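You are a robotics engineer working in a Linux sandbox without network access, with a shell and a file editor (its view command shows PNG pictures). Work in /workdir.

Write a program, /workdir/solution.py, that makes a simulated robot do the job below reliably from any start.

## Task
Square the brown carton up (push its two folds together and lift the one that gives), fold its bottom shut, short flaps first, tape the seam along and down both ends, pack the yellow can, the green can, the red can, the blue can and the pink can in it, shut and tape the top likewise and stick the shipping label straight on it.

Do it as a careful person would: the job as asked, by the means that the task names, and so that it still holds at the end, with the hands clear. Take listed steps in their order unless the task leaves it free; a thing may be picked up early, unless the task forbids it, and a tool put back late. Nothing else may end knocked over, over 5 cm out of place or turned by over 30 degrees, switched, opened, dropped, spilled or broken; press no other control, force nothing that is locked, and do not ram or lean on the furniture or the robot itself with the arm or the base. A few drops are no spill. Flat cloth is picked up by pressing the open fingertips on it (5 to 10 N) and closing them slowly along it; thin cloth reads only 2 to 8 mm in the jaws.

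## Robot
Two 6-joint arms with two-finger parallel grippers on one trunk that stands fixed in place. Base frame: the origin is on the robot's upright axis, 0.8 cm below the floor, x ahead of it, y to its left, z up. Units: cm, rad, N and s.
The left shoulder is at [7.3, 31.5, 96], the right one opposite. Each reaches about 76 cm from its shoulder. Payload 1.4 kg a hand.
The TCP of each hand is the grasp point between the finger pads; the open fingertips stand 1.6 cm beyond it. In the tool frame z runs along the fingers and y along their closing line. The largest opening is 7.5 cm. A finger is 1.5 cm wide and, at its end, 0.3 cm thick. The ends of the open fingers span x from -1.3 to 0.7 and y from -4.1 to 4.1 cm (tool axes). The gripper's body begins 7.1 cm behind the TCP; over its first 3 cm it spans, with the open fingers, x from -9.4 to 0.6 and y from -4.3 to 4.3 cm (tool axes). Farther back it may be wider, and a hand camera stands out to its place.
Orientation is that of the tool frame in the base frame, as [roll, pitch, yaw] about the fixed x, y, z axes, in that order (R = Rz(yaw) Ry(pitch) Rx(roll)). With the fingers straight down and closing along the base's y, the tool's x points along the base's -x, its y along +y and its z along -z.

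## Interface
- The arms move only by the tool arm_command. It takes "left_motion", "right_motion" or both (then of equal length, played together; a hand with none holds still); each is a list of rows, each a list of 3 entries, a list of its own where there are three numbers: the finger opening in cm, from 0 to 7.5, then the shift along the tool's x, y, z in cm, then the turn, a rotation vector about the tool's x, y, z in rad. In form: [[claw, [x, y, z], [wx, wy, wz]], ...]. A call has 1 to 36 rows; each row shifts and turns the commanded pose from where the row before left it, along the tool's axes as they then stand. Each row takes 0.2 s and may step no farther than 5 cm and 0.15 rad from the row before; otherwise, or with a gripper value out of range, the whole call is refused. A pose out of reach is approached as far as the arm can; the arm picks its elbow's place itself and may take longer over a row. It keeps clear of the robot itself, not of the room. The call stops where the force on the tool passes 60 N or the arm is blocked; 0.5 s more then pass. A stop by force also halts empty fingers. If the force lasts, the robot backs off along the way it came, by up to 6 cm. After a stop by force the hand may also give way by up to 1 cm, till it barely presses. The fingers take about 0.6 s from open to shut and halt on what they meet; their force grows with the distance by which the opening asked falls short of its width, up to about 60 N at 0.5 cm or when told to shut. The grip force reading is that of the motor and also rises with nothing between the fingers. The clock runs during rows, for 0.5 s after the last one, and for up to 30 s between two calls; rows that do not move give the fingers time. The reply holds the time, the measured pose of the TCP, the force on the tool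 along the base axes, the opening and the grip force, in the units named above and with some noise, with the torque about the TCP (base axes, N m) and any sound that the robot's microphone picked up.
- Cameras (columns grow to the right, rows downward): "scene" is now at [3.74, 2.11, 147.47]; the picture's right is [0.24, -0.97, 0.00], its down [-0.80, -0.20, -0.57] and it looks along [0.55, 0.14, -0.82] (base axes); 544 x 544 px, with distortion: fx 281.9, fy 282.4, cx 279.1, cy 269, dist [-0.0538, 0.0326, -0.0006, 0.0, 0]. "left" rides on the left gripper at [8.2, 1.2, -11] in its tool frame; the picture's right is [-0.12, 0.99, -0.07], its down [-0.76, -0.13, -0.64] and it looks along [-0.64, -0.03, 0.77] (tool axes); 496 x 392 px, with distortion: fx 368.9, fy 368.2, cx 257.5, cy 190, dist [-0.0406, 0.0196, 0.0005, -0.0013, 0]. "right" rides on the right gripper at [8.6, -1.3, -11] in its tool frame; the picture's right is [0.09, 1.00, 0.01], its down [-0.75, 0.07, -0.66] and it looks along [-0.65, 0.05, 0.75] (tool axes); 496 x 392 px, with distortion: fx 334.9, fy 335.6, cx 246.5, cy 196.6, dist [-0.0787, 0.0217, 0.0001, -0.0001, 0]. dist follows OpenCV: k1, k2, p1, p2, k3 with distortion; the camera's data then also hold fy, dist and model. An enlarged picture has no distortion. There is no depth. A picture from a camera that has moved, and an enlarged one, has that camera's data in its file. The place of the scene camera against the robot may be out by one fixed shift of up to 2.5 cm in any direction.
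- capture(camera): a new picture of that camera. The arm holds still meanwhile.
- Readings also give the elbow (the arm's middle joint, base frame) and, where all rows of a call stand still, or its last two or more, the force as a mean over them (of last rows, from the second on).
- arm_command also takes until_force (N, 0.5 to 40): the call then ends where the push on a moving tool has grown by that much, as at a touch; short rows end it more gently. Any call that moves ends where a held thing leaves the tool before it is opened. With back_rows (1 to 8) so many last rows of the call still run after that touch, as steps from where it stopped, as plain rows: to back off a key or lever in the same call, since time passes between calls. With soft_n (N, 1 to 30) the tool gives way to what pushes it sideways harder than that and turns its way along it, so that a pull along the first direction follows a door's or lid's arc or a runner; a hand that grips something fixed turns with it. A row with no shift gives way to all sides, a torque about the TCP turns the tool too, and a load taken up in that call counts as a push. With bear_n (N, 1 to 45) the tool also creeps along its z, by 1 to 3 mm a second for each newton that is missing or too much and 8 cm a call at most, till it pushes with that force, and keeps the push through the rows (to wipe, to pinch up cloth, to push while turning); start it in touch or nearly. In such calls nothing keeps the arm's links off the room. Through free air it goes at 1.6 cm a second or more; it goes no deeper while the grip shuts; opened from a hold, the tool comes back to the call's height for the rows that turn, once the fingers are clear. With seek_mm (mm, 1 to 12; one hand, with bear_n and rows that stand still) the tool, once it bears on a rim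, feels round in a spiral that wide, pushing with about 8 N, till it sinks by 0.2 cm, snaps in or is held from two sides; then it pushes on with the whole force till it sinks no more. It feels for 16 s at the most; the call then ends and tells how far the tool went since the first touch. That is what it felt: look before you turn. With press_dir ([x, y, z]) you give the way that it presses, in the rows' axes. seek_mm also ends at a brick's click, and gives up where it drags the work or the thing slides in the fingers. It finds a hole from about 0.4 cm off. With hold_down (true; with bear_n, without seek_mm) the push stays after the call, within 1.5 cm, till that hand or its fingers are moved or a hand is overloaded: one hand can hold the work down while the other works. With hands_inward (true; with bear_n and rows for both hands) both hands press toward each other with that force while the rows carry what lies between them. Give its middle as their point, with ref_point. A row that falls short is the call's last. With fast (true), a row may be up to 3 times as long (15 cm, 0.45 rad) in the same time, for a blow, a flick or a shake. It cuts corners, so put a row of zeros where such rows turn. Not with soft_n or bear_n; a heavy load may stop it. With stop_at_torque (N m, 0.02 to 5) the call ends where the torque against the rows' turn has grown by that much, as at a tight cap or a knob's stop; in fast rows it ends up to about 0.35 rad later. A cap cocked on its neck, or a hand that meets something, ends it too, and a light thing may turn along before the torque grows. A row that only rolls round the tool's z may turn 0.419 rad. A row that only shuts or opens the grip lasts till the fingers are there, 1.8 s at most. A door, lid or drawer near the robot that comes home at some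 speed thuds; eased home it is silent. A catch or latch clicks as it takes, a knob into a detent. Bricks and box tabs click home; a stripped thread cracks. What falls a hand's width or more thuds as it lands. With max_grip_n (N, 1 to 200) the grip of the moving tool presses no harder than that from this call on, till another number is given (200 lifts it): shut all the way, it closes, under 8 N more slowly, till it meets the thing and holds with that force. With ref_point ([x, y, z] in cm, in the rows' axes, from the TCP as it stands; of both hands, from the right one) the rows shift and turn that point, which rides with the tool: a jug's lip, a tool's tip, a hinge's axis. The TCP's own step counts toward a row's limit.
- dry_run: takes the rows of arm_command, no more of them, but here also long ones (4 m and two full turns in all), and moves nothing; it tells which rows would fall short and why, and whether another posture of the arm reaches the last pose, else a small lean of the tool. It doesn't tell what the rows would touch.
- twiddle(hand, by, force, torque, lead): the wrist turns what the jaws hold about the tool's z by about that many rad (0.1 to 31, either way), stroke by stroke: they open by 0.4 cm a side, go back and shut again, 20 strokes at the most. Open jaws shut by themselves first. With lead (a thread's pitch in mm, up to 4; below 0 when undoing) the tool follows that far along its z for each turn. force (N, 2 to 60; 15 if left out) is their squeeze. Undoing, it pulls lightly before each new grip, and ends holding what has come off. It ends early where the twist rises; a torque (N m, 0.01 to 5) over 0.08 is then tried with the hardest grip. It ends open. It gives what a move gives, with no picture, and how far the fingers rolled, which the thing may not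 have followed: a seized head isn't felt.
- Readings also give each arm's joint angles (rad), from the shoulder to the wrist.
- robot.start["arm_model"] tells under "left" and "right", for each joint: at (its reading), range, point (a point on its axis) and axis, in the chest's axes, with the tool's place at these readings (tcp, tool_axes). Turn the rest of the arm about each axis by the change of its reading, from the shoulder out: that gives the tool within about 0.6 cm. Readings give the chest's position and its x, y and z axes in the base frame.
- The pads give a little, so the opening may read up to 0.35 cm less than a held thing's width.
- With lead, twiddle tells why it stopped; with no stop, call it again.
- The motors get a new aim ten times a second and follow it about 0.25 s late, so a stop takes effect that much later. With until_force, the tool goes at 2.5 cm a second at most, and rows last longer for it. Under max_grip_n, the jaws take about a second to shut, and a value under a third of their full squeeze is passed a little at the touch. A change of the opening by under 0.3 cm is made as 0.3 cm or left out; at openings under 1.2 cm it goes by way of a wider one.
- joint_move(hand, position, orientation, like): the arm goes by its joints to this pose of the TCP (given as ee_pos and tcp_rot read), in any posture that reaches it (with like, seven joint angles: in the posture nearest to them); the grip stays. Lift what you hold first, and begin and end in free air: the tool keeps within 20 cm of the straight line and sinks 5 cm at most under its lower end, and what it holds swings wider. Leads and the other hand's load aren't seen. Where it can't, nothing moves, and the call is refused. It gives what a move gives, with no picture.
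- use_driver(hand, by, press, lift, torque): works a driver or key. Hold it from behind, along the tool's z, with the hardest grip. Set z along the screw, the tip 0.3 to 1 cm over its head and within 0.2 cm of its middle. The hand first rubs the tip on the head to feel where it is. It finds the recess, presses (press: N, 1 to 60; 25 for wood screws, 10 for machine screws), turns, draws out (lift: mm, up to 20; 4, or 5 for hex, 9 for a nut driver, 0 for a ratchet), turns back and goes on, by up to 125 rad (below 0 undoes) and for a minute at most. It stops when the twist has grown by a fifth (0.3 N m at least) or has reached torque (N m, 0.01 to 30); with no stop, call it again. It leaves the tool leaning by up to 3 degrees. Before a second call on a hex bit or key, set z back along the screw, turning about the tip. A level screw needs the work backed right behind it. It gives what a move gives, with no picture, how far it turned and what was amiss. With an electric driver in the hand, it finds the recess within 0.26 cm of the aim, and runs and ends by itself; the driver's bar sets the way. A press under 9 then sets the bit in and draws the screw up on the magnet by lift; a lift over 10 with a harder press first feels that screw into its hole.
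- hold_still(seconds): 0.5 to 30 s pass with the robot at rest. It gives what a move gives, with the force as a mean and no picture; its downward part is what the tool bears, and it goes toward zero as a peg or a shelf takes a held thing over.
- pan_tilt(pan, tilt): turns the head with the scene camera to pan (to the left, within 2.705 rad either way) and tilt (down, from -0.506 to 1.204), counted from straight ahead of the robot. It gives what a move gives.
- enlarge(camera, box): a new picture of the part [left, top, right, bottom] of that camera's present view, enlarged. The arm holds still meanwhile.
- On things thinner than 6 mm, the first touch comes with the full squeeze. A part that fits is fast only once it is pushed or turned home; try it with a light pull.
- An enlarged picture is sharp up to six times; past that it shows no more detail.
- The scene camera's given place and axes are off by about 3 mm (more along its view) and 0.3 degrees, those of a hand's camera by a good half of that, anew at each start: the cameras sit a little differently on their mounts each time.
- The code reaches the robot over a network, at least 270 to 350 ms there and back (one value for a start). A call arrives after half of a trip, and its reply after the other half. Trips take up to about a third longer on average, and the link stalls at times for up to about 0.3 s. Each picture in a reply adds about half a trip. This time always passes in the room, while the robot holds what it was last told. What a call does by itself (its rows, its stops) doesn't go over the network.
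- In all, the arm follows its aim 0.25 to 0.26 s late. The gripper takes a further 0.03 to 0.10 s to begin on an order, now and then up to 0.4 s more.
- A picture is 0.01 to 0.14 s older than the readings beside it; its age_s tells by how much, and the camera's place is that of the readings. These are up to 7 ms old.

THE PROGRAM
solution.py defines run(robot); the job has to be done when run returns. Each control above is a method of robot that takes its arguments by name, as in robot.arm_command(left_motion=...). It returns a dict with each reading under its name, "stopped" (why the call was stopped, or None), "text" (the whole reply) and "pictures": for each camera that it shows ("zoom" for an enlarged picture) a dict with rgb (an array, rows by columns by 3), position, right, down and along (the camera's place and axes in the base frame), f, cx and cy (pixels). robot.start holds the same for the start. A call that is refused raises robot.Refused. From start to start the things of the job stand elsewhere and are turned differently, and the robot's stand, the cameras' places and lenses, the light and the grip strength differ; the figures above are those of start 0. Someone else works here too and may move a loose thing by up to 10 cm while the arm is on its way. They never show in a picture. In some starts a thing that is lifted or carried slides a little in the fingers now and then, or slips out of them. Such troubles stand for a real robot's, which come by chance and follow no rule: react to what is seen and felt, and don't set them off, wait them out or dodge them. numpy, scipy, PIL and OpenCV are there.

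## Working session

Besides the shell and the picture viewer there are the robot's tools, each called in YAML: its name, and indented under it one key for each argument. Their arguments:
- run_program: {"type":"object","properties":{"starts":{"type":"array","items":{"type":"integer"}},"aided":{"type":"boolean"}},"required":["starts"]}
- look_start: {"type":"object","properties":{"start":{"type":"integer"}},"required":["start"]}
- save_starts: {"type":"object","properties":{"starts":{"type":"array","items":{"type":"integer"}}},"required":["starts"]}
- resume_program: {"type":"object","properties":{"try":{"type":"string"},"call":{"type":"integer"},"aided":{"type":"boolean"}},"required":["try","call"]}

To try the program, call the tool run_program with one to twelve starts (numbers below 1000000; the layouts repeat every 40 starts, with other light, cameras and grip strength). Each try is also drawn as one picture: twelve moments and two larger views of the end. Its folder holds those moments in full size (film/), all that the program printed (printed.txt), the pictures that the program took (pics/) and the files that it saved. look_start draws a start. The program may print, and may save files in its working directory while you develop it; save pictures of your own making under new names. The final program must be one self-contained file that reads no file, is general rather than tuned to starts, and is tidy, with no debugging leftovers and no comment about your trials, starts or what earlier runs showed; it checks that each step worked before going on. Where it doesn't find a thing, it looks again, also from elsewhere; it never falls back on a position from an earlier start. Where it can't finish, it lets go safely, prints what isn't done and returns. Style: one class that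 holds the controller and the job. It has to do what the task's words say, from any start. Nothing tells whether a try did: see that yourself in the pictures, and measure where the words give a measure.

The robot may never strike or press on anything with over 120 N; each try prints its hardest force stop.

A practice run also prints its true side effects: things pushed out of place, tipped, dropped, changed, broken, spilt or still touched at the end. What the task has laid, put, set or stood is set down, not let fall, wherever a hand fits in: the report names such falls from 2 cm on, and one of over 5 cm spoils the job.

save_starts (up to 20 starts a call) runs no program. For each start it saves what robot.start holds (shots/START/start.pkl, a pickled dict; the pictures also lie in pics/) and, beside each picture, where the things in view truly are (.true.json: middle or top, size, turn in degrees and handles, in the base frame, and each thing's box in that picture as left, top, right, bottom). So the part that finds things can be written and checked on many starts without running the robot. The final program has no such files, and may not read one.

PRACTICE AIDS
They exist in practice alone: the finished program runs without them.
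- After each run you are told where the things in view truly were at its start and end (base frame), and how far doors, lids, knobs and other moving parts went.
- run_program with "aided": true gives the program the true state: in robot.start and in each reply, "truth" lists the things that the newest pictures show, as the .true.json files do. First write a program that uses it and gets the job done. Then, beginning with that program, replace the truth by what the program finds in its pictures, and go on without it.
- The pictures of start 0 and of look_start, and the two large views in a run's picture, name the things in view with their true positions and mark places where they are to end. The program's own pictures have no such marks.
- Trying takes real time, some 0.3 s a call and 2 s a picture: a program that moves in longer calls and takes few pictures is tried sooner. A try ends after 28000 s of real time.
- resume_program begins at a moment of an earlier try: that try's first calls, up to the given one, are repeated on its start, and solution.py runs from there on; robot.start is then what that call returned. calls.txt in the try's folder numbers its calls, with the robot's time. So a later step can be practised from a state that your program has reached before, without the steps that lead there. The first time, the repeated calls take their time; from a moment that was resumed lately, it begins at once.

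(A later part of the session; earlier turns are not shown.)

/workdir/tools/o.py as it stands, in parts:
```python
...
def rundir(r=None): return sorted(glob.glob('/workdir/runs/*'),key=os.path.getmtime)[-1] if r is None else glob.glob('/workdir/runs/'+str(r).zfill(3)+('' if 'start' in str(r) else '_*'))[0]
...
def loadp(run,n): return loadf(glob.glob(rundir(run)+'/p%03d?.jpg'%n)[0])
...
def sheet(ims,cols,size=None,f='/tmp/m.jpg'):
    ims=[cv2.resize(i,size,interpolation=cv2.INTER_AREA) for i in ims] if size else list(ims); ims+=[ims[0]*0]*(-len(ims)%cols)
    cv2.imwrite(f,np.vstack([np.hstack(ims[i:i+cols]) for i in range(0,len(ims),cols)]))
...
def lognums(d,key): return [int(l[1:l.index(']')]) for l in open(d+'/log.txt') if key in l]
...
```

```bash
cd /workdir && cat src/dev.py; cat tools/o.py; ls runs/095_start131 | head -30; ls runs/095_start131/*.jpg runs/095_start131/*.png 2>/dev/null | tr '\n' ' ' | cut -c1-1500; ls tools
```

```text
import pickle, base64, json, traceback, time
np.set_printoptions(precision=2,suppress=True,linewidth=170)
class Dev(CartonPacker):
    def __init__(s,robot,state=None):
        s.n=0; super().__init__(robot); s.__dict__.update(state or {})
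        if state and 'overview' in state: s.overview['rgb']=cv2.imdecode(s.overview['rgb'],1)
    def log(s,*a):
        with open('log.txt','a') as f: print(f'[{s.n}]',*[round(float(v),2) if isinstance(v,float) else v for v in a],file=f)
    def dump(s,name,v): pickle.dump(v,open(name+'.pkl','wb'))
    def save(s,tag=''):
        s.dump(f'state_{s.n}',{k:v for k,v in s.__dict__.items() if k not in('robot','reading','misses','last_match')}|({'overview':s.overview|{'rgb':cv2.imencode('.jpg',s.overview['rgb'],[1,97])[1]}} if hasattr(s,'overview') else {})|{'reading':{k:v for k,v in s.reading.items() if k!='pictures'}}); s.log('CHECKPOINT',tag,'t',s.reading['t'])
    def call(s,name,**kw):
        s.n+=1; r=super().call(name,**kw)
        if getattr(s,'leant',0)>8: s.log('LEANT',s.leant)
        s.leant=0
        if r.get('stopped'): s.log('STOP',r['stopped'])
        for l in r['text'].split('\n'):
            if l and not l.startswith(('t:','left_','right_','chest','head','left joints','right joints','stopped','taken','stops so far')) and 'times; it has' not in l and set(l[7:].split(', '))!={'rip'}: s.log('TEXT',l)
        if r.get('truth') and r.get('pictures'): json.dump(r['truth'],open(f'truth_{s.n:03d}.json','w'))
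        return r
    def play(s,paths):
        n=getattr(s,'trace',0); L=len(next(iter(paths.values())))
        if not n or not any(a[3].any() for p in paths.values() for a in p): return super().play(paths)
        text=''
        for i in range(0,L,n):
            text+=super().play({h:p[i:i+n] for h,p in paths.items()}); s.show('tr',list(paths)); s.snap('tr',s.carton[0],20)
        return text
    def lead(s,h,aim):
        m=inverse(s.arm[h],*s.within_reach(h,aim)[:2])
        if m[1]<0 and getattr(s,'warned',0)!=s.n: s.warned=s.n; s.log('UNREACHABLE',h,aim[0],*m)
        return super().lead(h,aim)
    def picture(s,camera='scene',at=None,half=None):
        c=super().picture(camera,at,half); k=camera[0] if at is None else 'z'
        cv2.imwrite(f'p{s.n:03d}{k}.jpg',c['rgb'][...,::-1],[1,97]); s.dump(f'p{s.n:03d}{k}',{a:b for a,b in c.items() if a!='rgb'}|{'q':{h:s.joints(h) for h in HANDS},'w':{h:s.opening(h) for h in HANDS},'state':{k:v for k,v in s.__dict__.items() if k not in('robot','reading','overview','misses','last_match')}})
        return c
    def show(s,tag='',hands=HANDS):
        s.log(tag,*[v for h in hands for v in ('|',h[0],s.tip(h).round(1),'lag',s.lag(h).round(1),'F',s.push(h).round(0),'w',s.opening(h))])
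    def seen(s,name,x,share):
        T=s.truth(); t=T.get({'carton':'brown carton','tape gun':'red tape gun','label on its feeder':'shipping label','label':'shipping label'}.get(name,name)); e=''
        if t and name!='carton': e='off %s'%np.r_[x[:2]-t['centre'][:2],x[2]-(t['foot_top_z'][1] if 'can' in name else t['centre'][2]),x[4]-t['size'][0]/2 if 'can' in name else (deg(x[3])-t['yaw']+45)%90-45].round(1)
        elif t: e='T '+' '.join(''.join(w[:1] for w in k.split()[2:4])+'%.0f'%v['now'] for k,v in sorted(T.items()) if abs(v.get('now',0))>0.9 and k[-9:] not in ('back wall','ight wall') and (s.stance!='upright' or 'bottom' not in k))+(' tilt %d'%t['tilt'] if t['tilt']%90 else '')
        s.log('see',name,np.r_[x[:3].round(1),round(deg(x[3])),x[4:].round(0 if name=='carton' else 2)],round(share,2),e)
    def truth(s): return {t['name']:t for t in s.reading.get('truth',[])}
    def tell(s,tag=''):
        T=s.truth(); b=T.get('brown carton'); i=T.get('brown carton inside')
        if T: s.log(tag,'TRUE',' '.join(''.join(w[:2] for w in k.split()[2:4])+'=%.0f'%t['now'] for k,t in sorted(T.items()) if abs(t.get('now',0))>0.9 and k[-9:] not in ('back wall','ight wall')),b and (b['centre'],b['yaw'],b['tilt']),i and i['top'])
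    def snap(s,tag='',at=None,half=22):
        c=s.picture('scene',at,half); s.tell(tag); return c

def guarded(job):
    def run(robot):
        s=Dev(robot,STATE)
        try: job(s)
        except Exception: s.log('FAILED',' | '.join(l.strip() for l in traceback.format_exc().split('\n')[3:] if l.strip(' ~^') and 'File' not in l)[-700:])
        s.save('end')
    return run
import sys,glob,os; sys.path.insert(0,'/workdir'); os.environ['OMP_NUM_THREADS']='1'
from core import *
def rundir(r=None): return sorted(glob.glob('/workdir/runs/*'),key=os.path.getmtime)[-1] if r is None else glob.glob('/workdir/runs/'+str(r).zfill(3)+('' if 'start' in str(r) else '_*'))[0]
def loadf(f):
    c=pickle.load(open(f[:-4]+'.pkl','rb')); c['rgb']=cv2.imread(f)[...,::-1].copy(); t=os.path.dirname(f)+'/truth_'+os.path.basename(f)[1:-5]+'.json'
    c['truth']={a['name']:a for a in json.load(open(t))} if os.path.exists(t) else {}; return c
def loadp(run,n): return loadf(glob.glob(rundir(run)+'/p%03d?.jpg'%n)[0])
def shot_truth(k):
    return {t['name']:t for f in glob.glob(f'/workdir/shots/{k}/pics/*.true.json') for t in json.load(open(f))['things']}
def draw(im,c,P,col=(0,255,255),r=1):
    for u in project(c,np.array(P)).reshape(-1,2): cv2.circle(im,(int(u[0]*8),int(u[1]*8)),r*8,col,-1,cv2.LINE_AA,3)
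def sheet(ims,cols,size=None,f='/tmp/m.jpg'):
    ims=[cv2.resize(i,size,interpolation=cv2.INTER_AREA) for i in ims] if size else list(ims); ims+=[ims[0]*0]*(-len(ims)%cols)
    cv2.imwrite(f,np.vstack([np.hstack(ims[i:i+cols]) for i in range(0,len(ims),cols)]))
def offline(c,f=None):
    "a Dev with the state of a saved picture"
    s=Dev.__new__(Dev); s.__dict__.update(c['state']); s.joints=lambda h:c['q'][h]; s.opening=lambda h:c['w'][h]; s.overview=c; s.log=lambda *a:None
    c.setdefault('camera','scene' if c['rgb'].shape[0]==c['rgb'].shape[1] else min(HANDS,key=lambda h:norm(s.pose(h)[0]-c['position'])))
    return s
def overlay(s,text=''):
    c,canvas,clear,_=s.last_match; im=np.clip(c['rgb'][...,::-1]*1.3,0,255).astype(np.uint8); k=cv2.resize(canvas,im.shape[1::-1],interpolation=0)
    im[cv2.resize(clear,im.shape[1::-1],interpolation=0)==0,0]=120
    im[:-1,:-1][(k[1:,:-1]!=k[:-1,:-1])|(k[:-1,1:]!=k[:-1,:-1])]=(0,255,0); cv2.putText(im,text,(5,30),0,1,(0,255,255),2); return im
def lognums(d,key): return [int(l[1:l.index(']')]) for l in open(d+'/log.txt') if key in l]
def cshape(s):
    def shape(x,eye):
        p,axes=pose_of(x)
        if s.stance!='lying': return carton_shape((p, axes), p[2] - s.table, x[4], x[5:], eye, 'red' not in s.obstacles)
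        rim = turn(1, -rad(x[4])) @ X * WIDTH / 2 + vec(0, -HEIGHT / 2, BOARD / 2)
        return carton_shape((p + axes @ rim, axes @ turn(0, np.pi / 2)), HEIGHT + FLAP, x[4], x[5:], eye)
    return shape
calls.txt
film
film.png
log.txt
p004s.jpg
p004s.pkl
p005z.jpg
p005z.pkl
p007l.jpg
p007l.pkl
p009l.jpg
p009l.pkl
p011l.jpg
p011l.pkl
p013l.jpg
p013l.pkl
p015l.jpg
p015l.pkl
p017l.jpg
p017l.pkl
p019l.jpg
p019l.pkl
p021z.jpg
p021z.pkl
p023z.jpg
p023z.pkl
p025z.jpg
p025z.pkl
p027z.jpg
p027z.pkl
runs/095_start131/film.png runs/095_start131/p004s.jpg runs/095_start131/p005z.jpg runs/095_start131/p007l.jpg runs/095_start131/p009l.jpg runs/095_start131/p011l.jpg runs/095_start131/p013l.jpg runs/095_start131/p015l.jpg runs/095_start131/p017l.jpg runs/095_start131/p019l.jpg runs/095_start131/p021z.jpg runs/095_start131/p023z.jpg runs/095_start131/p025z.jpg runs/095_start131/p027z.jpg runs/095_start131/p029z.jpg runs/095_start131/p031z.jpg runs/095_start131/p033z.jpg runs/095_start131/p035z.jpg runs/095_start131/p037z.jpg runs/095_start131/p039z.jpg runs/095_start131/p042r.jpg runs/095_start131/p044r.jpg runs/095_start131/p046r.jpg runs/095_start131/p048r.jpg runs/095_start131/p050r.jpg runs/095_start131/p052r.jpg runs/095_start131/p054r.jpg runs/095_start131/p056z.jpg runs/095_start131/p058z.jpg runs/095_start131/p060z.jpg runs/095_start131/p062z.jpg runs/095_start131/p064z.jpg runs/095_start131/p066z.jpg runs/095_start131/p068z.jpg runs/095_start131/p070z.jpg runs/095_start131/p072z.jpg runs/095_start131/p074z.jpg runs/095_start131/p076s.jpg runs/095_start131/p079s.jpg runs/095_start131/p080z.jpg runs/095_start131/p081z.jpg runs/095_start131/p082z.jpg runs/095_start131/p083z.jpg runs/095_start131/p084z.jpg runs/095_start131/p085s.jpg runs/095_start131/p086z.jpg runs/095_start131/p087z.jpg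 runs/095_start131/p088s.jpg runs/095_start131/p089z.jpg runs/095_start131/p090s.jpg runs/095_start131/p091z.jpg runs/095_start131/p092s.jpg runs/095_start131/p093z.jpg runs/095_start131
b.py
cal3.py
cal4.py
cal_ba.py
cal_ba2.py
cal_data.py
ed.py
fake.py
fake_old.py
fakeall.sh
fitballs.py
jumps.py
last.sh
layouts.py
lg.sh
mk.py
mont.py
o.py
off.py
ov.py
pack.py
rips.py
sum.sh
tc.py
tg.py
tr.py
ts.py
```

```bash
cd /workdir && rm -f /tmp/m.jpg && cat > /tmp/a.py <<'E'
import sys; sys.path.insert(0,"/workdir/tools"); from o import *
ims=[]
for r,n in [('095_start131',448),('095_start131',460),('095_start121',417)]:
    ims.append(loadp(r,n)['rgb'][...,::-1])
for r in ('095_start127','095_start130'):
    for n in lognums(rundir(r),'trouble TRUE')[:2]:
        print(r,n); ims.append(loadp(r,n)['rgb'][...,::-1])
sheet(ims[:6],3,(520,520))
E
python3 /tmp/a.py; for s in 127 130; do echo == $s; awk '/CHECKPOINT shut_top/{f=1} f{print} f&&/TROUBLE/{exit}' runs/095_start$s/log.txt | cut -c1-190; done
```

```text
095_start127 427
095_start130 526
095_start130 583
== 127
[381] CHECKPOINT shut_top  t 831.5
[384] see carton [ 39.9   8.9  84.6 -18.   90.    0.    0.    0.    0. ] 0.91 T ft1
[386] short [-0.5 -0.2 -0. ] [ 2.  -0.6 -0. ]
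[387] short [ 0.1  0.2 -0. ] [-0.3  0.  -0. ]
[389] see carton [41.5  4.8 84.6  4.  91.   0.   0.   0.   0. ] 0.88 T ft1
[392] see carton [41.5  4.8 84.6  6.  92.   0.   0.   0.   0. ] 0.77 T ft1 lw87
[396] splayed TRUE babo=90 bato=-13 frto=-14 lewa=87 ([41.6, -2.8, 78.9], -175.0, 90) [40.9, 4.8, 74.0]
[399] CHECKPOINT splayed t 881.4
[402] see carton [41.5  4.8 84.6  7.  92.   0.   0.  -3.  -3. ] 0.36 T bt-1 ft-1 lw87
[402] SEARCH carton
[406] see carton [ 42.9 -38.1  84.6 -56.   86.    0.    0.   -3.   -3. ] 0.51 T bt-1
[406] spill 0.14
[407] see carton [41.4  4.8 84.6  6.  92.   0.   0.  -3.  -3. ] 0.86 T bt-1
[407] spill 0.0
[408] see carton [58.   7.6 84.6 12.  91.   0.   0.  -3.  -3. ] 0.64 T bt-1
[408] spill 0.03
[411] crease 20 4.5 -2.1 [-0.  -0.3  0. ] [-2.5  1.8  0.6]
[412] crease 40 3.0 -0.8 [-1.2  0.1 -0.2] [-2.3  1.8  0.7]
[413] crease 60 3.0 -0.5 [-1.9  0.4 -0.6] [-1.8  1.5  0.7]
[414] expect a short flap does not fold [-0.2 -0.1  0.6]
[416] see carton [46.7  3.  84.6 -2.  91.  95.   0.  -3.  -3. ] 0.38 T bt25 ft1 lw87 rt-25
[416] SEARCH carton
[419] see carton [58.4  9.7 84.6 20.  92.  95.   0.  -3.  -3. ] 0.56 T bt13 ft1 rt-25
[419] spill 0.11
[420] see carton [59.7  4.6 84.6 14.  92.  95.   0.  -3.  -3. ] 0.65 T bt13 ft1 rt-25
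[420] spill 0.0
[421] LEANT 17.49
[421] UNREACHABLE left [67.85  7.69 90.99] [ 0.36  1.27  0.24  0.99  1.38 -0.93] -0.1
[422] LEANT 22.92
[422] UNREACHABLE left [67.38  7.57 90.99] [ 0.36  1.27  0.24  1.    1.38 -0.93] -0.08
[423] LEANT 22.92
[423] crease 20 4.5 -2.5 [-2.   0.9 -2.5] [ 0.1 -0.2  0.4]
[423] UNREACHABLE left [65.08  6.98 90.59] [ 0.37  1.25  0.24  1.08  1.33 -0.89] -0.06
[424] LEANT 22.92
[424] crease 40 3.0 -1.4 [-0.8  1.3 -1.7] [ 0.  -0.3  0.4]
[424] UNREACHABLE left [64.14  6.74 89.88] [ 0.37  1.26  0.24  1.11  1.3  -0.87] -0.07
[425] LEANT 22.92
[425] crease 60 3.0 -0.4 [ 0.1  1.3 -0.7] [-0.  -0.3  0.3]
[425] UNREACHABLE left [63.17  6.49 88.35] [ 0.37  1.28  0.24  1.13  1.27 -0.85] -0.04
[426] LEANT 22.92
[426] expect a short flap does not fold [1.  1.6 2.4]
[427] trouble TRUE babo=90 bato=13 frto=1 leto=3 lewa=87 ribo=90 rito=-26 ([45.8, -5.5, 78.9], 176.0, 90) None
[427] TROUBLE a short flap does not fold
== 130
[474] CHECKPOINT shut_top  t 1004.5
[478] see carton [ 38.1   9.   86.2 -16.   91.    0.    0.    0.    0. ] 0.97 T lt-1
[480] short [-0.4 -0.  -0. ] [ 1.2 -0.3 -0. ]
[481] short [ 0.3  0.1 -0. ] [-0.2 -0.1 -0. ]
[483] see carton [39.2  5.  86.2  2.  92.   0.   0.   0.   0. ] 0.95 T lt-1
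[486] see carton [39.2  5.  86.2  2.  92.   0.   0.   0.   0. ] 0.79 T lt-1 lw87
[490] splayed TRUE babo=90 bato=-13 frto=-14 leto=-1 lewa=87 ([40.5, -2.7, 80.3], -178.0, 90) [40.2, 5.0, 75.3]
[493] CHECKPOINT splayed t 1057.0
[496] see carton [39.3  5.2 86.2  4.  92.   0.   0.  -3.  -3. ] 0.54 T bt-1 ft-1 lt-1 lw87
[498] crease 20 4.5 -0.3 [-0.2 -0.6 -0.3] [-0.5  0.4 -0.3]
[499] crease 40 4.2 -0.1 [-0.5 -0.5 -0.3] [-0.4  0.4 -0.3]
[500] crease 60 4.2 -0.0 [-0.5 -0.5 -0.2] [-0.3  0.4 -0.3]
[501] expect a short flap does not fold [-0.3 -0.6 -0.4]
[503] see carton [ 38.2   4.7  86.2   4.   91.  102.    0.   -3.   -3. ] 0.66 T bt-1 ft-1 lt2 lw87 rt103
[505] crease 20 4.5 1.0 [ 0.3  0.3 -0.2] [-0.8 -1.  -0.7]
[506] crease 30 5.5 0.6 [-0.3  0.5 -0.2] [-1.  -1.2 -0.9]
[507] crease 44 6.1 0.4 [-0.4  0.5 -0.1] [-1.  -1.3 -0.9]
[508] crease 59 6.6 -0.7 [-1.2  0.3 -0.8] [-1.2 -1.2 -1. ]
[509] expect a short flap does not fold [-1.1  0.5 -0.4]
[511] see carton [ 35.9   4.5  86.2   4.   91.  102.   37.   -3.   -3. ] 0.5 T bt-1 ft-1 lt44 rt103
[512] expect the short flaps do not go down [ 0.5  0.5 -0.2]
[514] see carton [ 36.1   4.5  86.2   5.   91.  102.  102.   -3.   -3. ] 0.73 T bt-2 ft-1 lt98 lw87 rt99
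[514] CHECKPOINT shorts t 1104.1
[517] crease 20 5.5 -0.4 [ 0. -0.  0.] [ 1.4 -0.4 -0.7]
[518] crease 40 5.1 0.6 [ 0.7 -1.1 -0.5] [ 1.7  0.1 -0.8]
[519] crease 54 5.6 1.3 [ 1.2 -1.3  0.3] [ 1.9  0.6 -0.9]
[520] crease 61 7.0 1.6 [ 1.3 -1.4  0.7] [ 2.   0.7 -0.9]
[521] crease 65 8.6 1.7 [ 1.5 -1.2  1. ] [ 2.1  0.7 -0.9]
[522] crease 68 10.0 1.8 [ 1.6 -1.1  1.2] [ 2.2  0.8 -0.8]
[523] crease 70 10.0 1.9 [ 1.6 -1.   1.3] [ 2.2  0.9 -0.9]
[524] crease 71 10.0 2.0 [ 1.7 -1.   1.5] [ 2.2  0.9 -0.9]
[525] crease 71 10.0 2.0 [ 1.7 -1.   1.5] [ 2.2  0.9 -0.9]
[526] trouble TRUE babo=90 bato=1 frto=9 lebo=90 leto=103 lewa=87 rito=102 ([41.2, -0.2, 80.3], -163.0, 90) [39.1, 7.1, 75.3]
[526] TROUBLE a long flap does not fold
```

View /tmp/m.jpg

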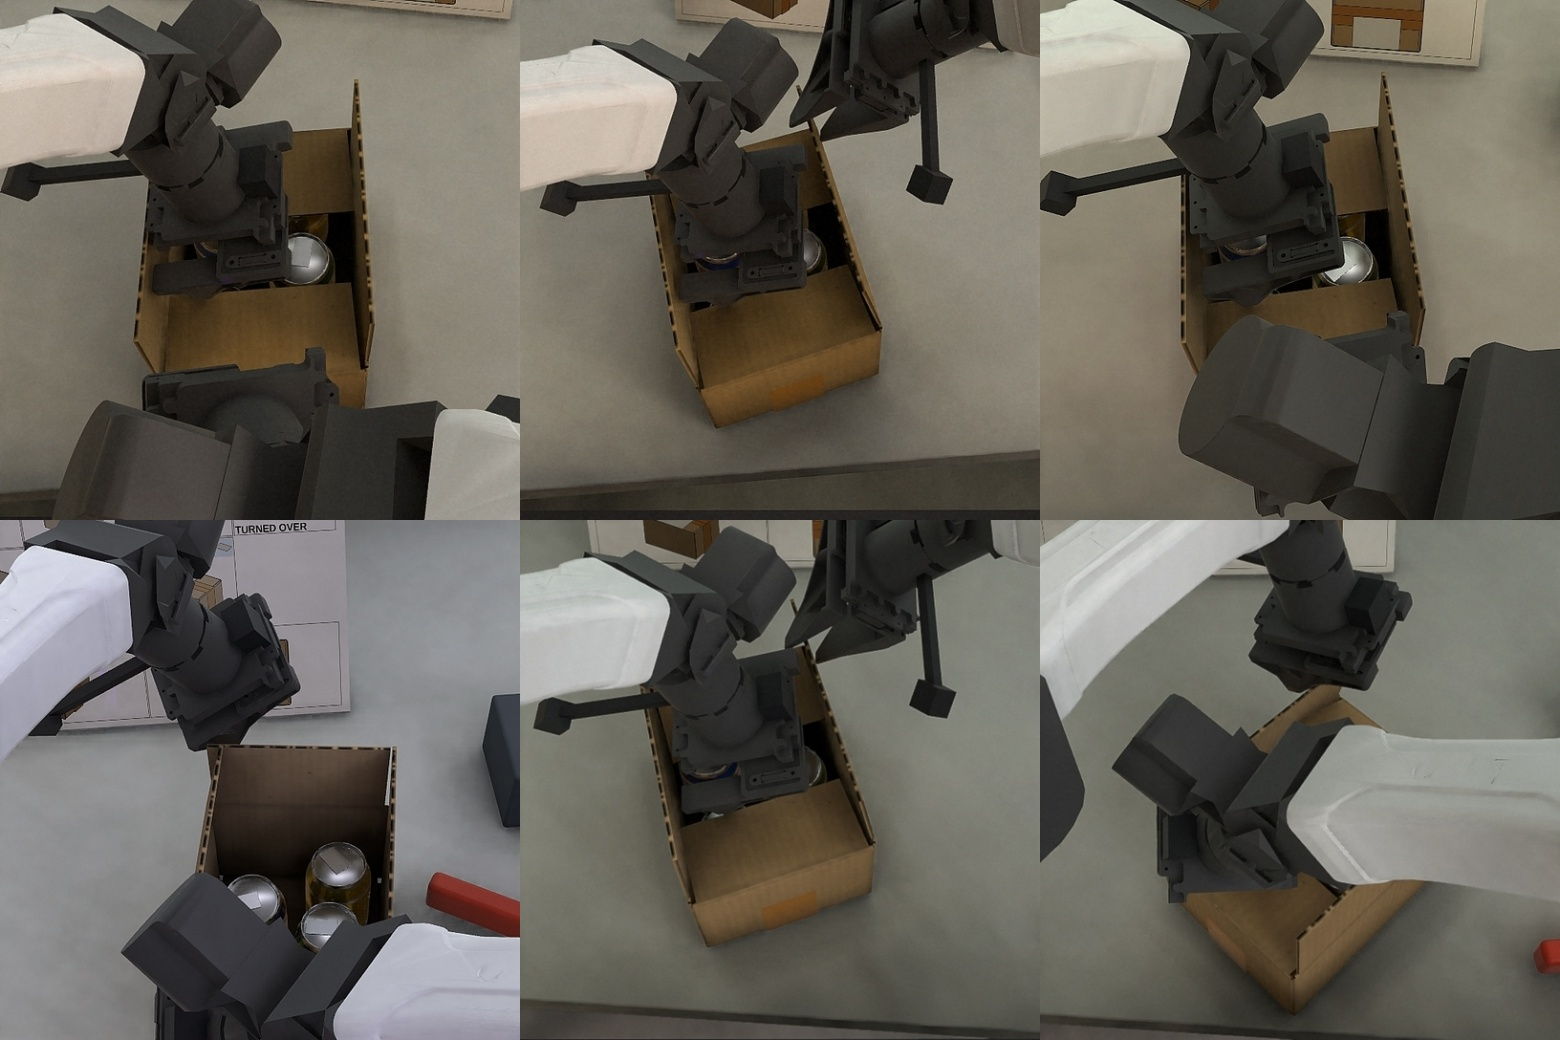

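```bash
cd /workdir && cat src/30_eyes.py
```

```text
    # ------------------------------------------------------------------ finding things

    def shades(self, picture):
        """The picture against the table's colour, and its hue, saturation and brightness."""
        white = self.white
        if picture['camera'] != 'scene':
            pixels = picture['rgb'][:240:4, ::4].reshape(-1, 3)
            pale = pixels.min(1) > 0.7 * np.maximum(pixels.max(1), np.percentile(pixels, 60))
            white = np.median(pixels[pale] if pale.any() else pixels, axis=0)
        shade = cv2.GaussianBlur(np.float32(picture['rgb'] / (white + 1)), (0, 0), 1)
        tints = cv2.cvtColor(shade, cv2.COLOR_RGB2HSV)
        tints[..., 0] = (tints[..., 0] + 90) % 360 - 90
        return shade, tints

    def unhidden(self, picture, boxes):
        """1 where the picture shows neither the arms nor any of the boxes, else 0; at half the picture's size."""
        mask = np.float32(drawn(picture, [(corners(box), None) for box in boxes]) == 0)
        for hand in HANDS:
            load = [self.held[hand]['balls']] if self.held[hand] and picture['camera'] != hand else []
            balls = np.vstack([hand_balls(self.opening(hand)), *load])
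            points, radii = arm_balls(self.arm[hand], self.joints(hand)[None], balls)
            for point, radius in zip(points[0], radii):
                depth = (point - picture['position']) @ picture['axes'][:, 2]
                if depth > max(2 * radius, 0.6 * norm(point - picture['position'])):
                    cv2.circle(mask, np.int32(project(picture, point) / 2),
                               int(picture['focus'][0] * radius / depth / 2), 0, -1)
        return mask

    def match(self, picture, shape, guesses, reach, steps, hiding=()):
        """Fits the numbers of shape(numbers, eye) to a picture by looks and edges, within reach of one of the guesses.

        Numbers with large steps are scanned. What the picture does not tell stays as guessed.
        Also gives the share of the shape that it bears out.
        """
        def total(values, mask):
            return cv2.mean(values, mask)[0] * cv2.countNonZero(mask)

        def regions(x):
            parts = shape(x, picture['position'])
            canvas = drawn(picture, parts)
            tables = [np.uint8([0] + [part[1] == look for part in parts] + [0] * (255 - len(parts))) for look in signs]
            return canvas, [(sign, cv2.LUT(canvas, table)) for sign, table in zip(signs.values(), tables)]

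        def score(x):
            canvas, areas = regions(x)
            edges = (total(slopes[0], cv2.absdiff(canvas[1:], canvas[:-1]))
                     + total(slopes[1], cv2.absdiff(canvas[:, 1:], canvas[:, :-1])))
            return sum(total(*area) for area in areas) / density ** 2 + 0.4 * edges / density

        def best_near(guess, *spread):
            return max(around(guess, *spread), key=lambda x: score(x) - norm(x[:2] - guess[:2]))

        (shade, tints), clear = (image[::2, ::2] for image in self.shades(picture)), self.unhidden(picture, hiding)
        signs = {look: likeness(tints, look) * clear for look in {part[1] for part in shape(guesses[0], NIL)} if look}
        slopes = [np.minimum(4 * norm(np.diff(np.log(shade + 0.2), axis=k), axis=2), 1) for k in (0, 1)]
        slopes = [(s - np.median(s)) * clear[:len(s), :s.shape[1]] for s in slopes]
        slopes = [cv2.GaussianBlur(s, (0, 0), 0.8) + cv2.GaussianBlur(s, (0, 0), 4) for s in slopes]
        density = picture['focus'][0] / norm(guesses[0][:3] - picture['position']) / 2
        start = max((best_near(best_near(guess, reach, 2.5), 2, 0.5) for guess in guesses), key=score)
        for step in 2 * [*steps[steps.max(1) > 20]]:
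            start = best_near(max((start + step * t for t in np.linspace(-3, 3, 43)), key=score), 1, 0.5)
        steps = steps[steps.any(1)]
        best = start + climb(lambda amounts: score(start + amounts @ steps) - abs(amounts).sum(), len(steps)) @ steps
        areas = regions(best)[1]
        self.last_match = picture, regions(best)[0], clear, score(best)  #DEV
        return best, (sum(total(np.maximum(sign, 0), mask) for sign, mask in areas)
                      / (1 + sum(total(np.maximum(abs(sign), 0.2), mask) for sign, mask in areas)))

    def views(self):
        """Pictures of the table: from the head with the free hands out of the way, then from their cameras."""
        free = [hand for hand in HANDS if not self.held[hand] and not self.aim[hand][3].any()]
        self.park(*free)
        yield self.picture()
        for hand in free:
            for swing in (-0.5, 0.1, 0.7):
                self.travel(hand, (*forward(self.arm[hand], vec(swing, 0.4, 1, 1.45, 1.57, 0)), 7.5, NIL))
                yield self.picture(hand)
            self.park(hand)

    def spots(self, picture, look, height, size):
        """Places at a height where patches of a look and of about a radius show against the table, the best first."""
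        signs = picture | {'rgb': np.maximum(likeness(self.shades(picture)[1], look), 0)}
        view = plan_view(signs, vec(55, 0, self.table), EYE, (50, 85), 2)
        view *= cv2.fillConvexPoly(0 * view, np.int32(2 * (self.table_outline - vec(5, -85))), 1)
        view = cv2.GaussianBlur(view, (0, 0), size) - cv2.GaussianBlur(view, (0, 0), 3 * size)
        peaks = np.argwhere((view == cv2.dilate(view, np.ones((15, 15)))) & (view > 0.02))
        return [on_level(picture, project(picture, vec(5 + column / 2, row / 2 - 85, self.table)), height)
                for row, column in sorted(peaks, key=lambda peak: -view[tuple(peak)])]

    def spill(self, picture, parts, look):
        """How much of the rim round a shape has a look."""
        inside = np.uint8(drawn(picture, parts) > 0)
        rim = cv2.dilate(inside, np.ones((25, 25))) - inside
        return cv2.mean(np.maximum(likeness(self.shades(picture)[1][::2, ::2], look), 0), rim)[0]

    def locate(self, name, look, shape, guess, steps, camera, turns=(0,)):
        """The numbers (place, yaw, more) of a thing's shape.

        It is looked for with a camera, if one is named, round the guess; then all over the table, turned in all ways.
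        """
        def extent(x):
            points = np.vstack([part[0] for part in shape(x, NIL)])
            return points.mean(0), norm(points - points.mean(0), axis=1).max()

        def fitted(picture, guesses, reach):
            """What is nearer is left out, and so is the gun, whose colours are those of the carton and of a can."""
            far = norm(guesses[0][:3] - picture['position'])
            hiding = [box for key, box in others.items() if key in GUN_PARTS or norm(box[0] - picture['position']) < far]
            return self.match(picture, shape, guesses, reach, steps, hiding)

        def found_at(spot, view):
            picture = self.picture(at=spot, half=size + 5) if view['camera'] == 'scene' else view
            turned = [np.r_[guess[:3], guess[3] + rad(angle), guess[4:]] for angle in turns]
            x, borne_out = fitted(picture, [np.r_[x[:3] + spot - extent(x)[0], x[3:]] for x in turned], 7.5)
            self.seen(name, x, borne_out); self.log('spill', self.spill(picture, shape(x, picture['position']), look))  #DEV
            return x, borne_out - self.spill(picture, shape(x, picture['position']), look)

        others = {key: box for key, box in self.obstacles.items() if key.split()[0] not in name.split() + ['table']}
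        middle, size = extent(guess)
        if camera:
            numbers, share = fitted(self.picture(camera, middle if camera == 'scene' else None, size + 4), [guess], 10)
            self.seen(name, numbers, share)  #DEV
            if share > (0.22 if look in SLOTS else 0.45):
                return numbers
        self.log('SEARCH', name)  #DEV
        for view in self.views():
            spots = [spot for spot in self.spots(view, look, middle[2], size)
                     if all(box_gap(vec(*spot[:2], box[0][2]), box) > 0 for box in others.values())]
            finds = [found_at(spot, view) for spot in spots[:3]]
            numbers, share = max(finds, key=lambda find: find[1], default=(guess, 0))
            if share > 0.35:
                return numbers
        raise RuntimeError(f'the {name} is not to be seen')

    def see_carton(self, camera='scene', any_height=False, any_flaps=False):
        """Finds the carton's pose and shear, and gives the angles that its flaps seem to have."""
        def shape(x, eye):
            p, axes = pose_of(x)
            if not lying:
                return carton_shape((p, axes), p[2] - self.table, x[4], x[5:].clip(-15, 100), eye, bool(self.packed))
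            rim = turn(1, -rad(x[4])) @ X * WIDTH / 2 + vec(0, -HEIGHT / 2, BOARD / 2)
            return carton_shape((p + axes @ rim, axes @ turn(0, np.pi / 2)), HEIGHT + FLAP, x[4], x[5:], eye)

        lying, loose = self.stance == 'lying', self.stance != 'upright' and not self.flaps.any()
        slack = [0 if lying else 35 if any_flaps else 8 * (10 < angle < 80) for angle in self.flaps]
        steps = np.diag([1, 1, 0, 0.06, (5 if loose else 1) * (self.shear > 5), *slack])
        steps[2, :3] = 2 * any_height * unit(self.carton[0] + 7.5 * self.carton[1][:, 0] - self.overview['position'])
        guess = np.r_[self.carton[0], yaw_of(self.carton), self.shear, self.flaps]
        numbers = self.locate('carton', 'card', shape, guess, steps, camera, range(-75, 90, 15))
        self.carton, self.shear = pose_of(numbers), numbers[4]
        self.obstacles['carton'] = box_round(shape(np.r_[numbers[:5], self.flaps], NIL), self.carton[1])
        return numbers[5:].clip(-15, 100)

    def see_flaps(self):
        self.flaps = self.see_carton(None, any_flaps=True)
        self.see_carton()

    def see_can(self, colour, camera, any_size=False):
        """Finds an upright can, and gives its radius and the height of its top."""
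        def shape(x, eye):
            return can_shape(x[:3], Z, x[4], x[2] - self.table, colour, eye)

        top, steps = self.cans.get(colour, (self.table + 9) * Z), np.diag([2, 2, 0, 0, 0.7 * any_size])
        steps[2, :3] = 3 * any_size * unit(top - self.overview['position'])
        numbers = self.locate(f'{colour} can', colour, shape, np.r_[top, 0, self.can_radius], steps, camera)
        self.note_can(colour, numbers[:3])
        return numbers[4], numbers[2]

    def see_gun(self, camera):
        self.gun = p, axes = pose_of(self.locate(
            'tape gun', 'tape', lambda x, eye: gun_shape(pose_of(x)), np.r_[self.gun[0], yaw_of(self.gun)],
            np.diag([1, 1, 0, 0.1]), camera, range(0, 360, 15)))
        self.obstacles |= {part: (p + axes @ middle, axes, half) for part, (middle, half) in GUN_PARTS.items()}

    def see_label(self, camera='scene'):
        self.label = pose_of(self.locate(
            'label on its feeder', 'black', lambda x, eye: label_shape(pose_of(x)),
            np.r_[self.label[0], yaw_of(self.label)], np.diag([1, 1, 0, 0.15]), camera, range(0, 360, 15)))
        self.obstacles['feeder'] = box_round(label_shape(self.label), self.label[1])

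    def label_at(self, pose):
        """The label's pose if it lies flat near the given one, else None."""
        numbers, share = self.match(self.picture(at=pose[0], half=14), lambda x, eye: label_shape(pose_of(x))[1:],
                                    [np.r_[pose[0], yaw_of(pose)]], 0, np.diag([1, 1, 0, 0.15]))
        self.seen('label', numbers, share)  #DEV
        return pose_of(numbers) if share > 0.6 else None

    def find_table_outline(self):
        """The hull of the plain, table-coloured parts of the overview."""
        view = plan_view(self.overview, vec(55, 0, self.table), EYE, (40, 85), 2).astype(np.float32)
        shade = np.log((cv2.GaussianBlur(view, (0, 0), 1) + 10) / (self.white + 10))
        change = cv2.morphologyEx(shade, cv2.MORPH_GRADIENT, np.ones((3, 3))).max(2)
        plain = opened((change < 0.1) & (np.ptp(shade, axis=2) < 0.12) & (shade.mean(2) > -0.45), 5)
        parts = [pixels / 2 + vec(15, -85) for pixels in blobs(plain)]
        parts = [part for part in parts if (abs(part - vec(52, 0)) < vec(14, 40)).all(1).sum() > 20]
        self.table_outline = cv2.convexHull(np.vstack(parts).astype(np.float32))

    def inside_table(self, point):
        return cv2.pointPolygonTest(self.table_outline, (float(point[0]), float(point[1])), True)

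    def set_table(self, height):
        """Notes the table's height, with all that stands on it; the place of work keeps off its edge."""
        rise, self.table = (height - self.table) * Z, height
        self.carton, self.gun, self.label = ((p + rise, axes) for p, axes in (self.carton, self.gun, self.label))
        self.cans = {colour: top + rise for colour, top in self.cans.items()}
        self.obstacles['table'] = (vec(60, 0, height - 5), EYE, vec(45, 90, 5))
        self.find_table_outline()
        self.bench = vec(41 + np.clip(11 - self.inside_table((41, 3)), 0, 2.5), 0, height)

    def survey(self):
        """Finds all the things. The flat carton's size in the picture tells the table's height."""
        self.set_table(USUAL_TABLE)
        self.see_carton(None)
        self.see_carton(any_height=True)
        p, axes = self.carton
        self.carton = (vec(*p[:2], self.table), axes)
        self.set_table(p[2] + 0.4)
        self.see_carton()
        self.see_gun(None)
        self.see_label(None)
        for colour in SLOTS:
            self.see_can(colour, None)
        self.can_radius, height = np.median([self.see_can(colour, 'scene', True) for colour in SLOTS], axis=0) + 0.1
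        for colour, top in self.cans.items():
            self.note_can(colour, on_level(self.overview, project(self.overview, top), height))
```

```bash
cd /workdir && cat src/50_square.py; sed -n 1,118p src/00_head.py | grep -n "def \|^[A-Z_, ]* = " | cut -c1-170
```

```text
    # ------------------------------------------------------------------ squaring up

    @staticmethod
    def at_fold(hand, x, z, force=NIL):
        """Shut fingers that point down and in at a fold of the flat carton."""
        return touch(vec(x, 0, z), frame(-SIDE[hand] * X - Z, -Y), 0, force)

    def squaring_zone(self, pose):
        """Balls that cover the room needed to slide the flat carton to a pose, open it and work on it."""
        sheet = np.array([(x, y, 0.5) for x in np.linspace(-9, 24, 9) for y in np.linspace(-11.5, 11.5, 7)])
        sweep = np.vstack([p + sheet @ axes.T for p, axes in (between(self.carton, pose, t) for t in (0.35, 0.7, 1))])
        overhang = pose[0] + np.array([(-18, y, 9) for y in range(-12, 13, 4)]) @ pose[1].T
        arms = [self.balls_at(hand, placed(pose, self.at_fold(hand, x, 0.8))) for hand, x in zip(HANDS, (-12, 27))]
        later = self.bench + vec((0, 0, 16), (-8, 14, 5), (-2, 12, 5), (5, 10, 5))
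        return (np.vstack([sweep, overhang, later, arms[0][0], arms[1][0]]),
                np.r_[[2.5] * (len(sweep) + len(overhang)), 18, 8, 8, 8, arms[0][1], arms[1][1]])

    def squaring_place(self):
        """The place for the flat carton that is near the bench and has the fewest things in the way."""
        def cost(pose):
            gaps = self.gaps(self.squaring_zone(pose), 'table', 'carton')
            margin = min(self.margin(hand, placed(pose, self.at_fold(hand, x, 3))) for hand, x in zip(HANDS, (-11, 27)))
            return (sum(4 * (gap < 1) if name in SLOTS else 5 * max(2 - gap, 0) ** 2 for name, gap in gaps.items())
                    + 100 * max(0.33 - margin, 0) + norm(pose[0] - self.bench - 4 * Y) + 0.3 * abs(deg(yaw_of(pose)) + 90))

        return min(((self.bench + vec(x, y, 0), turn(2, rad(yaw))) for x in (-1, 1, 3, 5) for y in range(-2, 19, 2)
                    for yaw in (-105, -97, -90, -83, -75)), key=cost)

    def make_room(self):
        """Stands cans aside that are in the way, and slides the flat carton to where both hands get at its folds."""
        for _ in range(4):
            place = self.squaring_place()
            zone = self.squaring_zone(place)
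            self.log('place', place[0], deg(yaw_of(place)), {k: round(float(v), 1) for k, v in self.gaps(zone, 'table', 'carton').items() if v < 2})  #DEV
            for colour in sorted(SLOTS, key=lambda name: -self.cans[name][1]):
                if self.gaps(zone)[colour] < 1 or self.cans[colour][1] < 20 and self.cans[colour][0] < 60:
                    self.shift_can(colour, zone)
            self.slide_flat_carton(place)
            room = min(self.gaps(self.squaring_zone(self.carton), 'table', 'carton').values())
            self.log('room', room, apart(self.carton, place))  #DEV
            if apart(self.carton, place) < (3.5 if room > 0.2 else 1):
                return
        raise RuntimeError('the flat carton does not slide')

    def slide_flat_carton(self, place):
        def press(hand, height, force=0):
            point = vec(7.5 + 13 * SIDE[hand], np.clip(36 - start[0][0], -4.5, 7), height)
            to_base = (ARMS[hand][1] - start[0]) @ start[1] - point
            return touch(point, downward(np.arctan2(to_base[1], to_base[0]), 3), 0, -force * Z)

        start = self.carton
        self.approach(**{hand: lambda hand=hand: press(hand, 6) for hand in HANDS})
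        self.move_both(self.carton, press, [(1,), (0.8, 6)])
        self.move(**{hand: [placed(between(self.carton, place, t), press(hand, 0.8, 6)) for t in np.linspace(0, 1, 7)]
                     for hand in HANDS})
        self.catch_up()
        self.move_both(place, press, [(1,), (8,)])
        self.carton = place
        self.see_carton()

    def approach(self, **aims):
        """Takes the hands to aims in the carton's frame, and follows if the carton has been moved meanwhile."""
        for _ in range(4):
            before = self.carton
            for hand, aim in aims.items():
                self.travel(hand, aim(), self.carton)
            self.see_carton()
            if apart(self.carton, before) < 1.2:
                return
        raise RuntimeError('the carton does not stay in its place')

    def open_carton(self):
        """Pushes the folds together and lifts the one that gives till the carton is past square."""
        def brace(force):
            return self.at_fold('left', -10.5, level['left'], vec(force, 0, -2 - force / 7))

        def lift(angle, force):
            fold = 10.3 * X + turn(1, -rad(angle)) @ X * 15
            return self.at_fold('right', fold[0], level['right'] + fold[2] - angle / 400, -force * unit(fold + 10.6 * X))

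        def squeeze(steps, **options):
            self.move(self.carton, left=[brace(force * np.cos(rad(angle) / 2.5)) for angle, force in steps],
                      right=[lift(*step) for step in steps], **options)
            return norm(self.tip('left') - self.tip('right'))

        outside = {'left': -12, 'right': 27.5}
        self.approach(**{hand: lambda hand=hand: self.at_fold(hand, outside[hand], 8) for hand in HANDS})
        self.move(self.carton, **{hand: self.at_fold(hand, outside[hand], -0.5, -2 * Z) for hand in HANDS})
        self.expect('a hand does not get down to its fold', *HANDS)
        self.set_table(np.mean([self.tip(hand)[2] for hand in HANDS]))
        level, start = {hand: self.tip(hand)[2] - self.table for hand in HANDS}, self.shear
        self.log('level', self.table, level)  #DEV
        level['right'] += 0.7 - 15 * np.sin(rad(2))
        self.move(self.carton, 0.5, right=changed(lift(start, 0), 2.2 * X))
        level['right'] -= self.lag('right')[2]
        self.move(self.carton, 0.5, left=changed(brace(0), 0.1 * Z), right=lift(start, 0))
        span = squeeze([(start, 9)])
        self.show('seated')  #DEV
        most = np.interp(start, (5, 18), (32, 20))
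        squeeze([(start, most), (start + 4, most), (start + 8, 0.8 * most), (start + 17, 17)], step=0.4)
        given = span - squeeze([(max(30, start + 20), 11), (48, 9)], step=1)
        self.show('lifted %.1f' % given)  #DEV
        if not 1.3 < given < 6:
            if given < 1.3:
                squeeze([(start, 12)], step=1)
            raise RuntimeError('the fold does not give')
        squeeze([(angle, np.interp(angle, (50, 70), (7, 5))) for angle in np.linspace(56, 104, 6)], step=1, dwell=2)
        self.show('104'); self.snap('104', self.carton[0] + 7 * Z, 25)  #DEV
        self.carton = (self.carton[0] + self.carton[1][:, 0] * max(self.carton[0][1] - 5, 0), self.carton[1])
        self.move(self.carton, 1, left=changed(brace(0), 0.4 * Z, force=4 * X), right=lift(100, 5))
        self.move(self.carton, 1, left=brace(0), right=[lift(angle, force) for angle, force in ((90, 2), (75, 1), (60, 0))])
        self.move(self.carton, left=[self.at_fold('left', -12, 1.5), self.at_fold('left', -14, 8)],
                  right=[changed(lift(60, 0), vec(3, 0, 1.5)), changed(lift(60, 0), vec(4.5, 0, 4.5))])
        self.shear = 55
        self.see_carton()
        if self.shear < 40:
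            raise RuntimeError('the carton does not stay open')

    def stand_carton_up(self):
        """Takes the lying tube by its upper bottom flap and tips it onto its top flaps."""
        def pinch(tipped, pitch, lift, opening=0):
            fingers = turn(0, -rad(pitch)) @ Z
            hinge = vec(WIDTH * np.cos(rad(self.shear)), -HEIGHT - FLAP, WIDTH * np.sin(rad(self.shear)))
            return (vec(0, foot, lift) + turn(0, -rad(tipped)) @ hinge - 5.5 * fingers, frame(fingers, X), opening, NIL)

        foot = HEIGHT / 2 + FLAP
        self.park('left')
        self.approach(right=lambda: changed(pinch(0, 120, 0.5, 4), -5.5 * Y))
        self.move(self.carton, 2, right=[changed(pinch(0, 120, -0.8, 4), -4.5 * Y), pinch(0, 120, -2.3, 4)])
        self.move(self.carton, 0.5, right=pinch(0, 115, 0.3), dwell=1)
        if self.opening('right') < 0.12:
            raise RuntimeError('the fingers missed the flap')
        axes = turn(2, rad(-45 - self.shear / 2))
        goal = (self.bench - axes @ vec(WIDTH / 2 * np.cos(rad(self.shear)), foot + WIDTH / 2 * np.sin(rad(self.shear)), 0), axes)
        self.move(step=2, right=[placed(between(self.carton, goal, t), pinch(tipped, pitch, 1.5))
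                                 for tipped, pitch, t in ((20, 118, 0.2), (38, 135, 0.6), (60, 160, 1))])
        self.move(goal, 1, right=[pinch(60, 160, 0), pinch(75, 160, 0), pinch(90, 158, 0)])
        self.grip(5, 'right')
        self.nudge('right', -6 * self.aim['right'][1][:, 2])
        self.stance, self.carton = 'bottom up', (self.bench + (HEIGHT + FLAP) * Z, axes)
        self.see_carton()

    def true_carton_up(self):
        """Shears the standing tube by its short flaps until it springs back to square."""
        def pinch(hand, shear, height, opening):
            half = turn(2, rad(shear - 90) / 2)
            return half.T @ X * SIDE[hand] * LENGTH / 2 + (6 + height) * Z, half @ frame(0.5 * Y - Z, -Y), opening, NIL

        beyond = 53
        for slack in (4.5, 7, 9):
            self.approach(**{hand: lambda hand=hand: placed((NIL, turn(2, rad(self.shear - 90) / 2)), pinch(hand, self.shear, 5, 5))
                             for hand in HANDS[::-1]})
            self.move_both((self.carton[0], self.carton[1] @ turn(2, rad(self.shear - 90) / 2)), pinch, [(self.shear, 4, 5), (self.shear, 0, 5)])
            self.pinch_flaps(*HANDS)
            way = np.sign(90 - self.shear)
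            self.carton, self.shear = (self.bench + vec(-2, 0, HEIGHT + FLAP), turn(2, -np.pi / 2)), 90
            self.move_both(self.carton, pinch, [(90, 1, 0), (90 + way * beyond / 2, 1, 0), (90 + way * beyond, 1, 0)], spin=0.08, dwell=2)
            self.snap('sheared', self.carton[0])  #DEV
            self.move_both(self.carton, pinch, [(90 + way * beyond / 2, 1, 0), (90, 1, 0), (90, 0, 0)], spin=0.08)
            self.grip(4, *HANDS)
            self.move_both(self.carton, pinch, [(90, 5, 4)])
            self.see_carton()
            if abs(self.shear - 91) < slack:
                return
            beyond = 57 if np.sign(90 - self.shear) == way else 30
        raise RuntimeError('the carton does not stay square')
18:EYE = np.eye(3)
19:X, Y, Z = EYE
20:NIL, LEVEL = np.zeros(3), X + Y
23:def vec(*values):
28:HANDS = ('left', 'right')
29:SIDE = {'left': -1.0, 'right': 1.0}
30:OTHER = {'left': 'right', 'right': 'left'}
31:ARMS = {hand: (SIDE[hand], vec(6, -30 * SIDE[hand], 96), EYE) for hand in HANDS}
32:JOINT_LOW = vec(-2.583, -1.536, 0.035, -1.536, 0.035, -2.059)
33:JOINT_HIGH = vec(3.019, 2.059, 3.054, 1.536, 3.107, 2.059)
34:JOINT_STIFFNESS = vec(80, 80, 80, 10, 10, 10)
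35:JOINT_SAG = rad(vec(0, 1.0, 0.33, 2.9, 3.3, 0))
36:JOINT_PLAY = rad(vec(0.17, 0.04, 0, 0, 0.15, 0.05))
37:JOINT_LEVER = vec(45, 45, 35, 22, 17, 9)
38:PARKED = vec(-0.75, 0.1, 1.5, 1.2, 1.57, 0)
39:WRIST_TO_TCP = vec(4.4, 0, 16.63)
40:FINGERTIP = vec(0, 0, 1.6)
41:TRUNK = [(vec(0, 0, 83.2), EYE, vec(16.7, 45, 4.7)), (vec(5, 30, 90), EYE, vec(5, 5, 8)),
47:def unit(v):
51:def rotation(rotvec):
55:def rotvec_of(matrix):
59:def turn(axis, angle):
70:def frame(z, x):
77:def links(arm, q):
90:def forward(arm, q):
94:def inverse(arm, p, axes):
111:def jacobian(arm, q, point):
```

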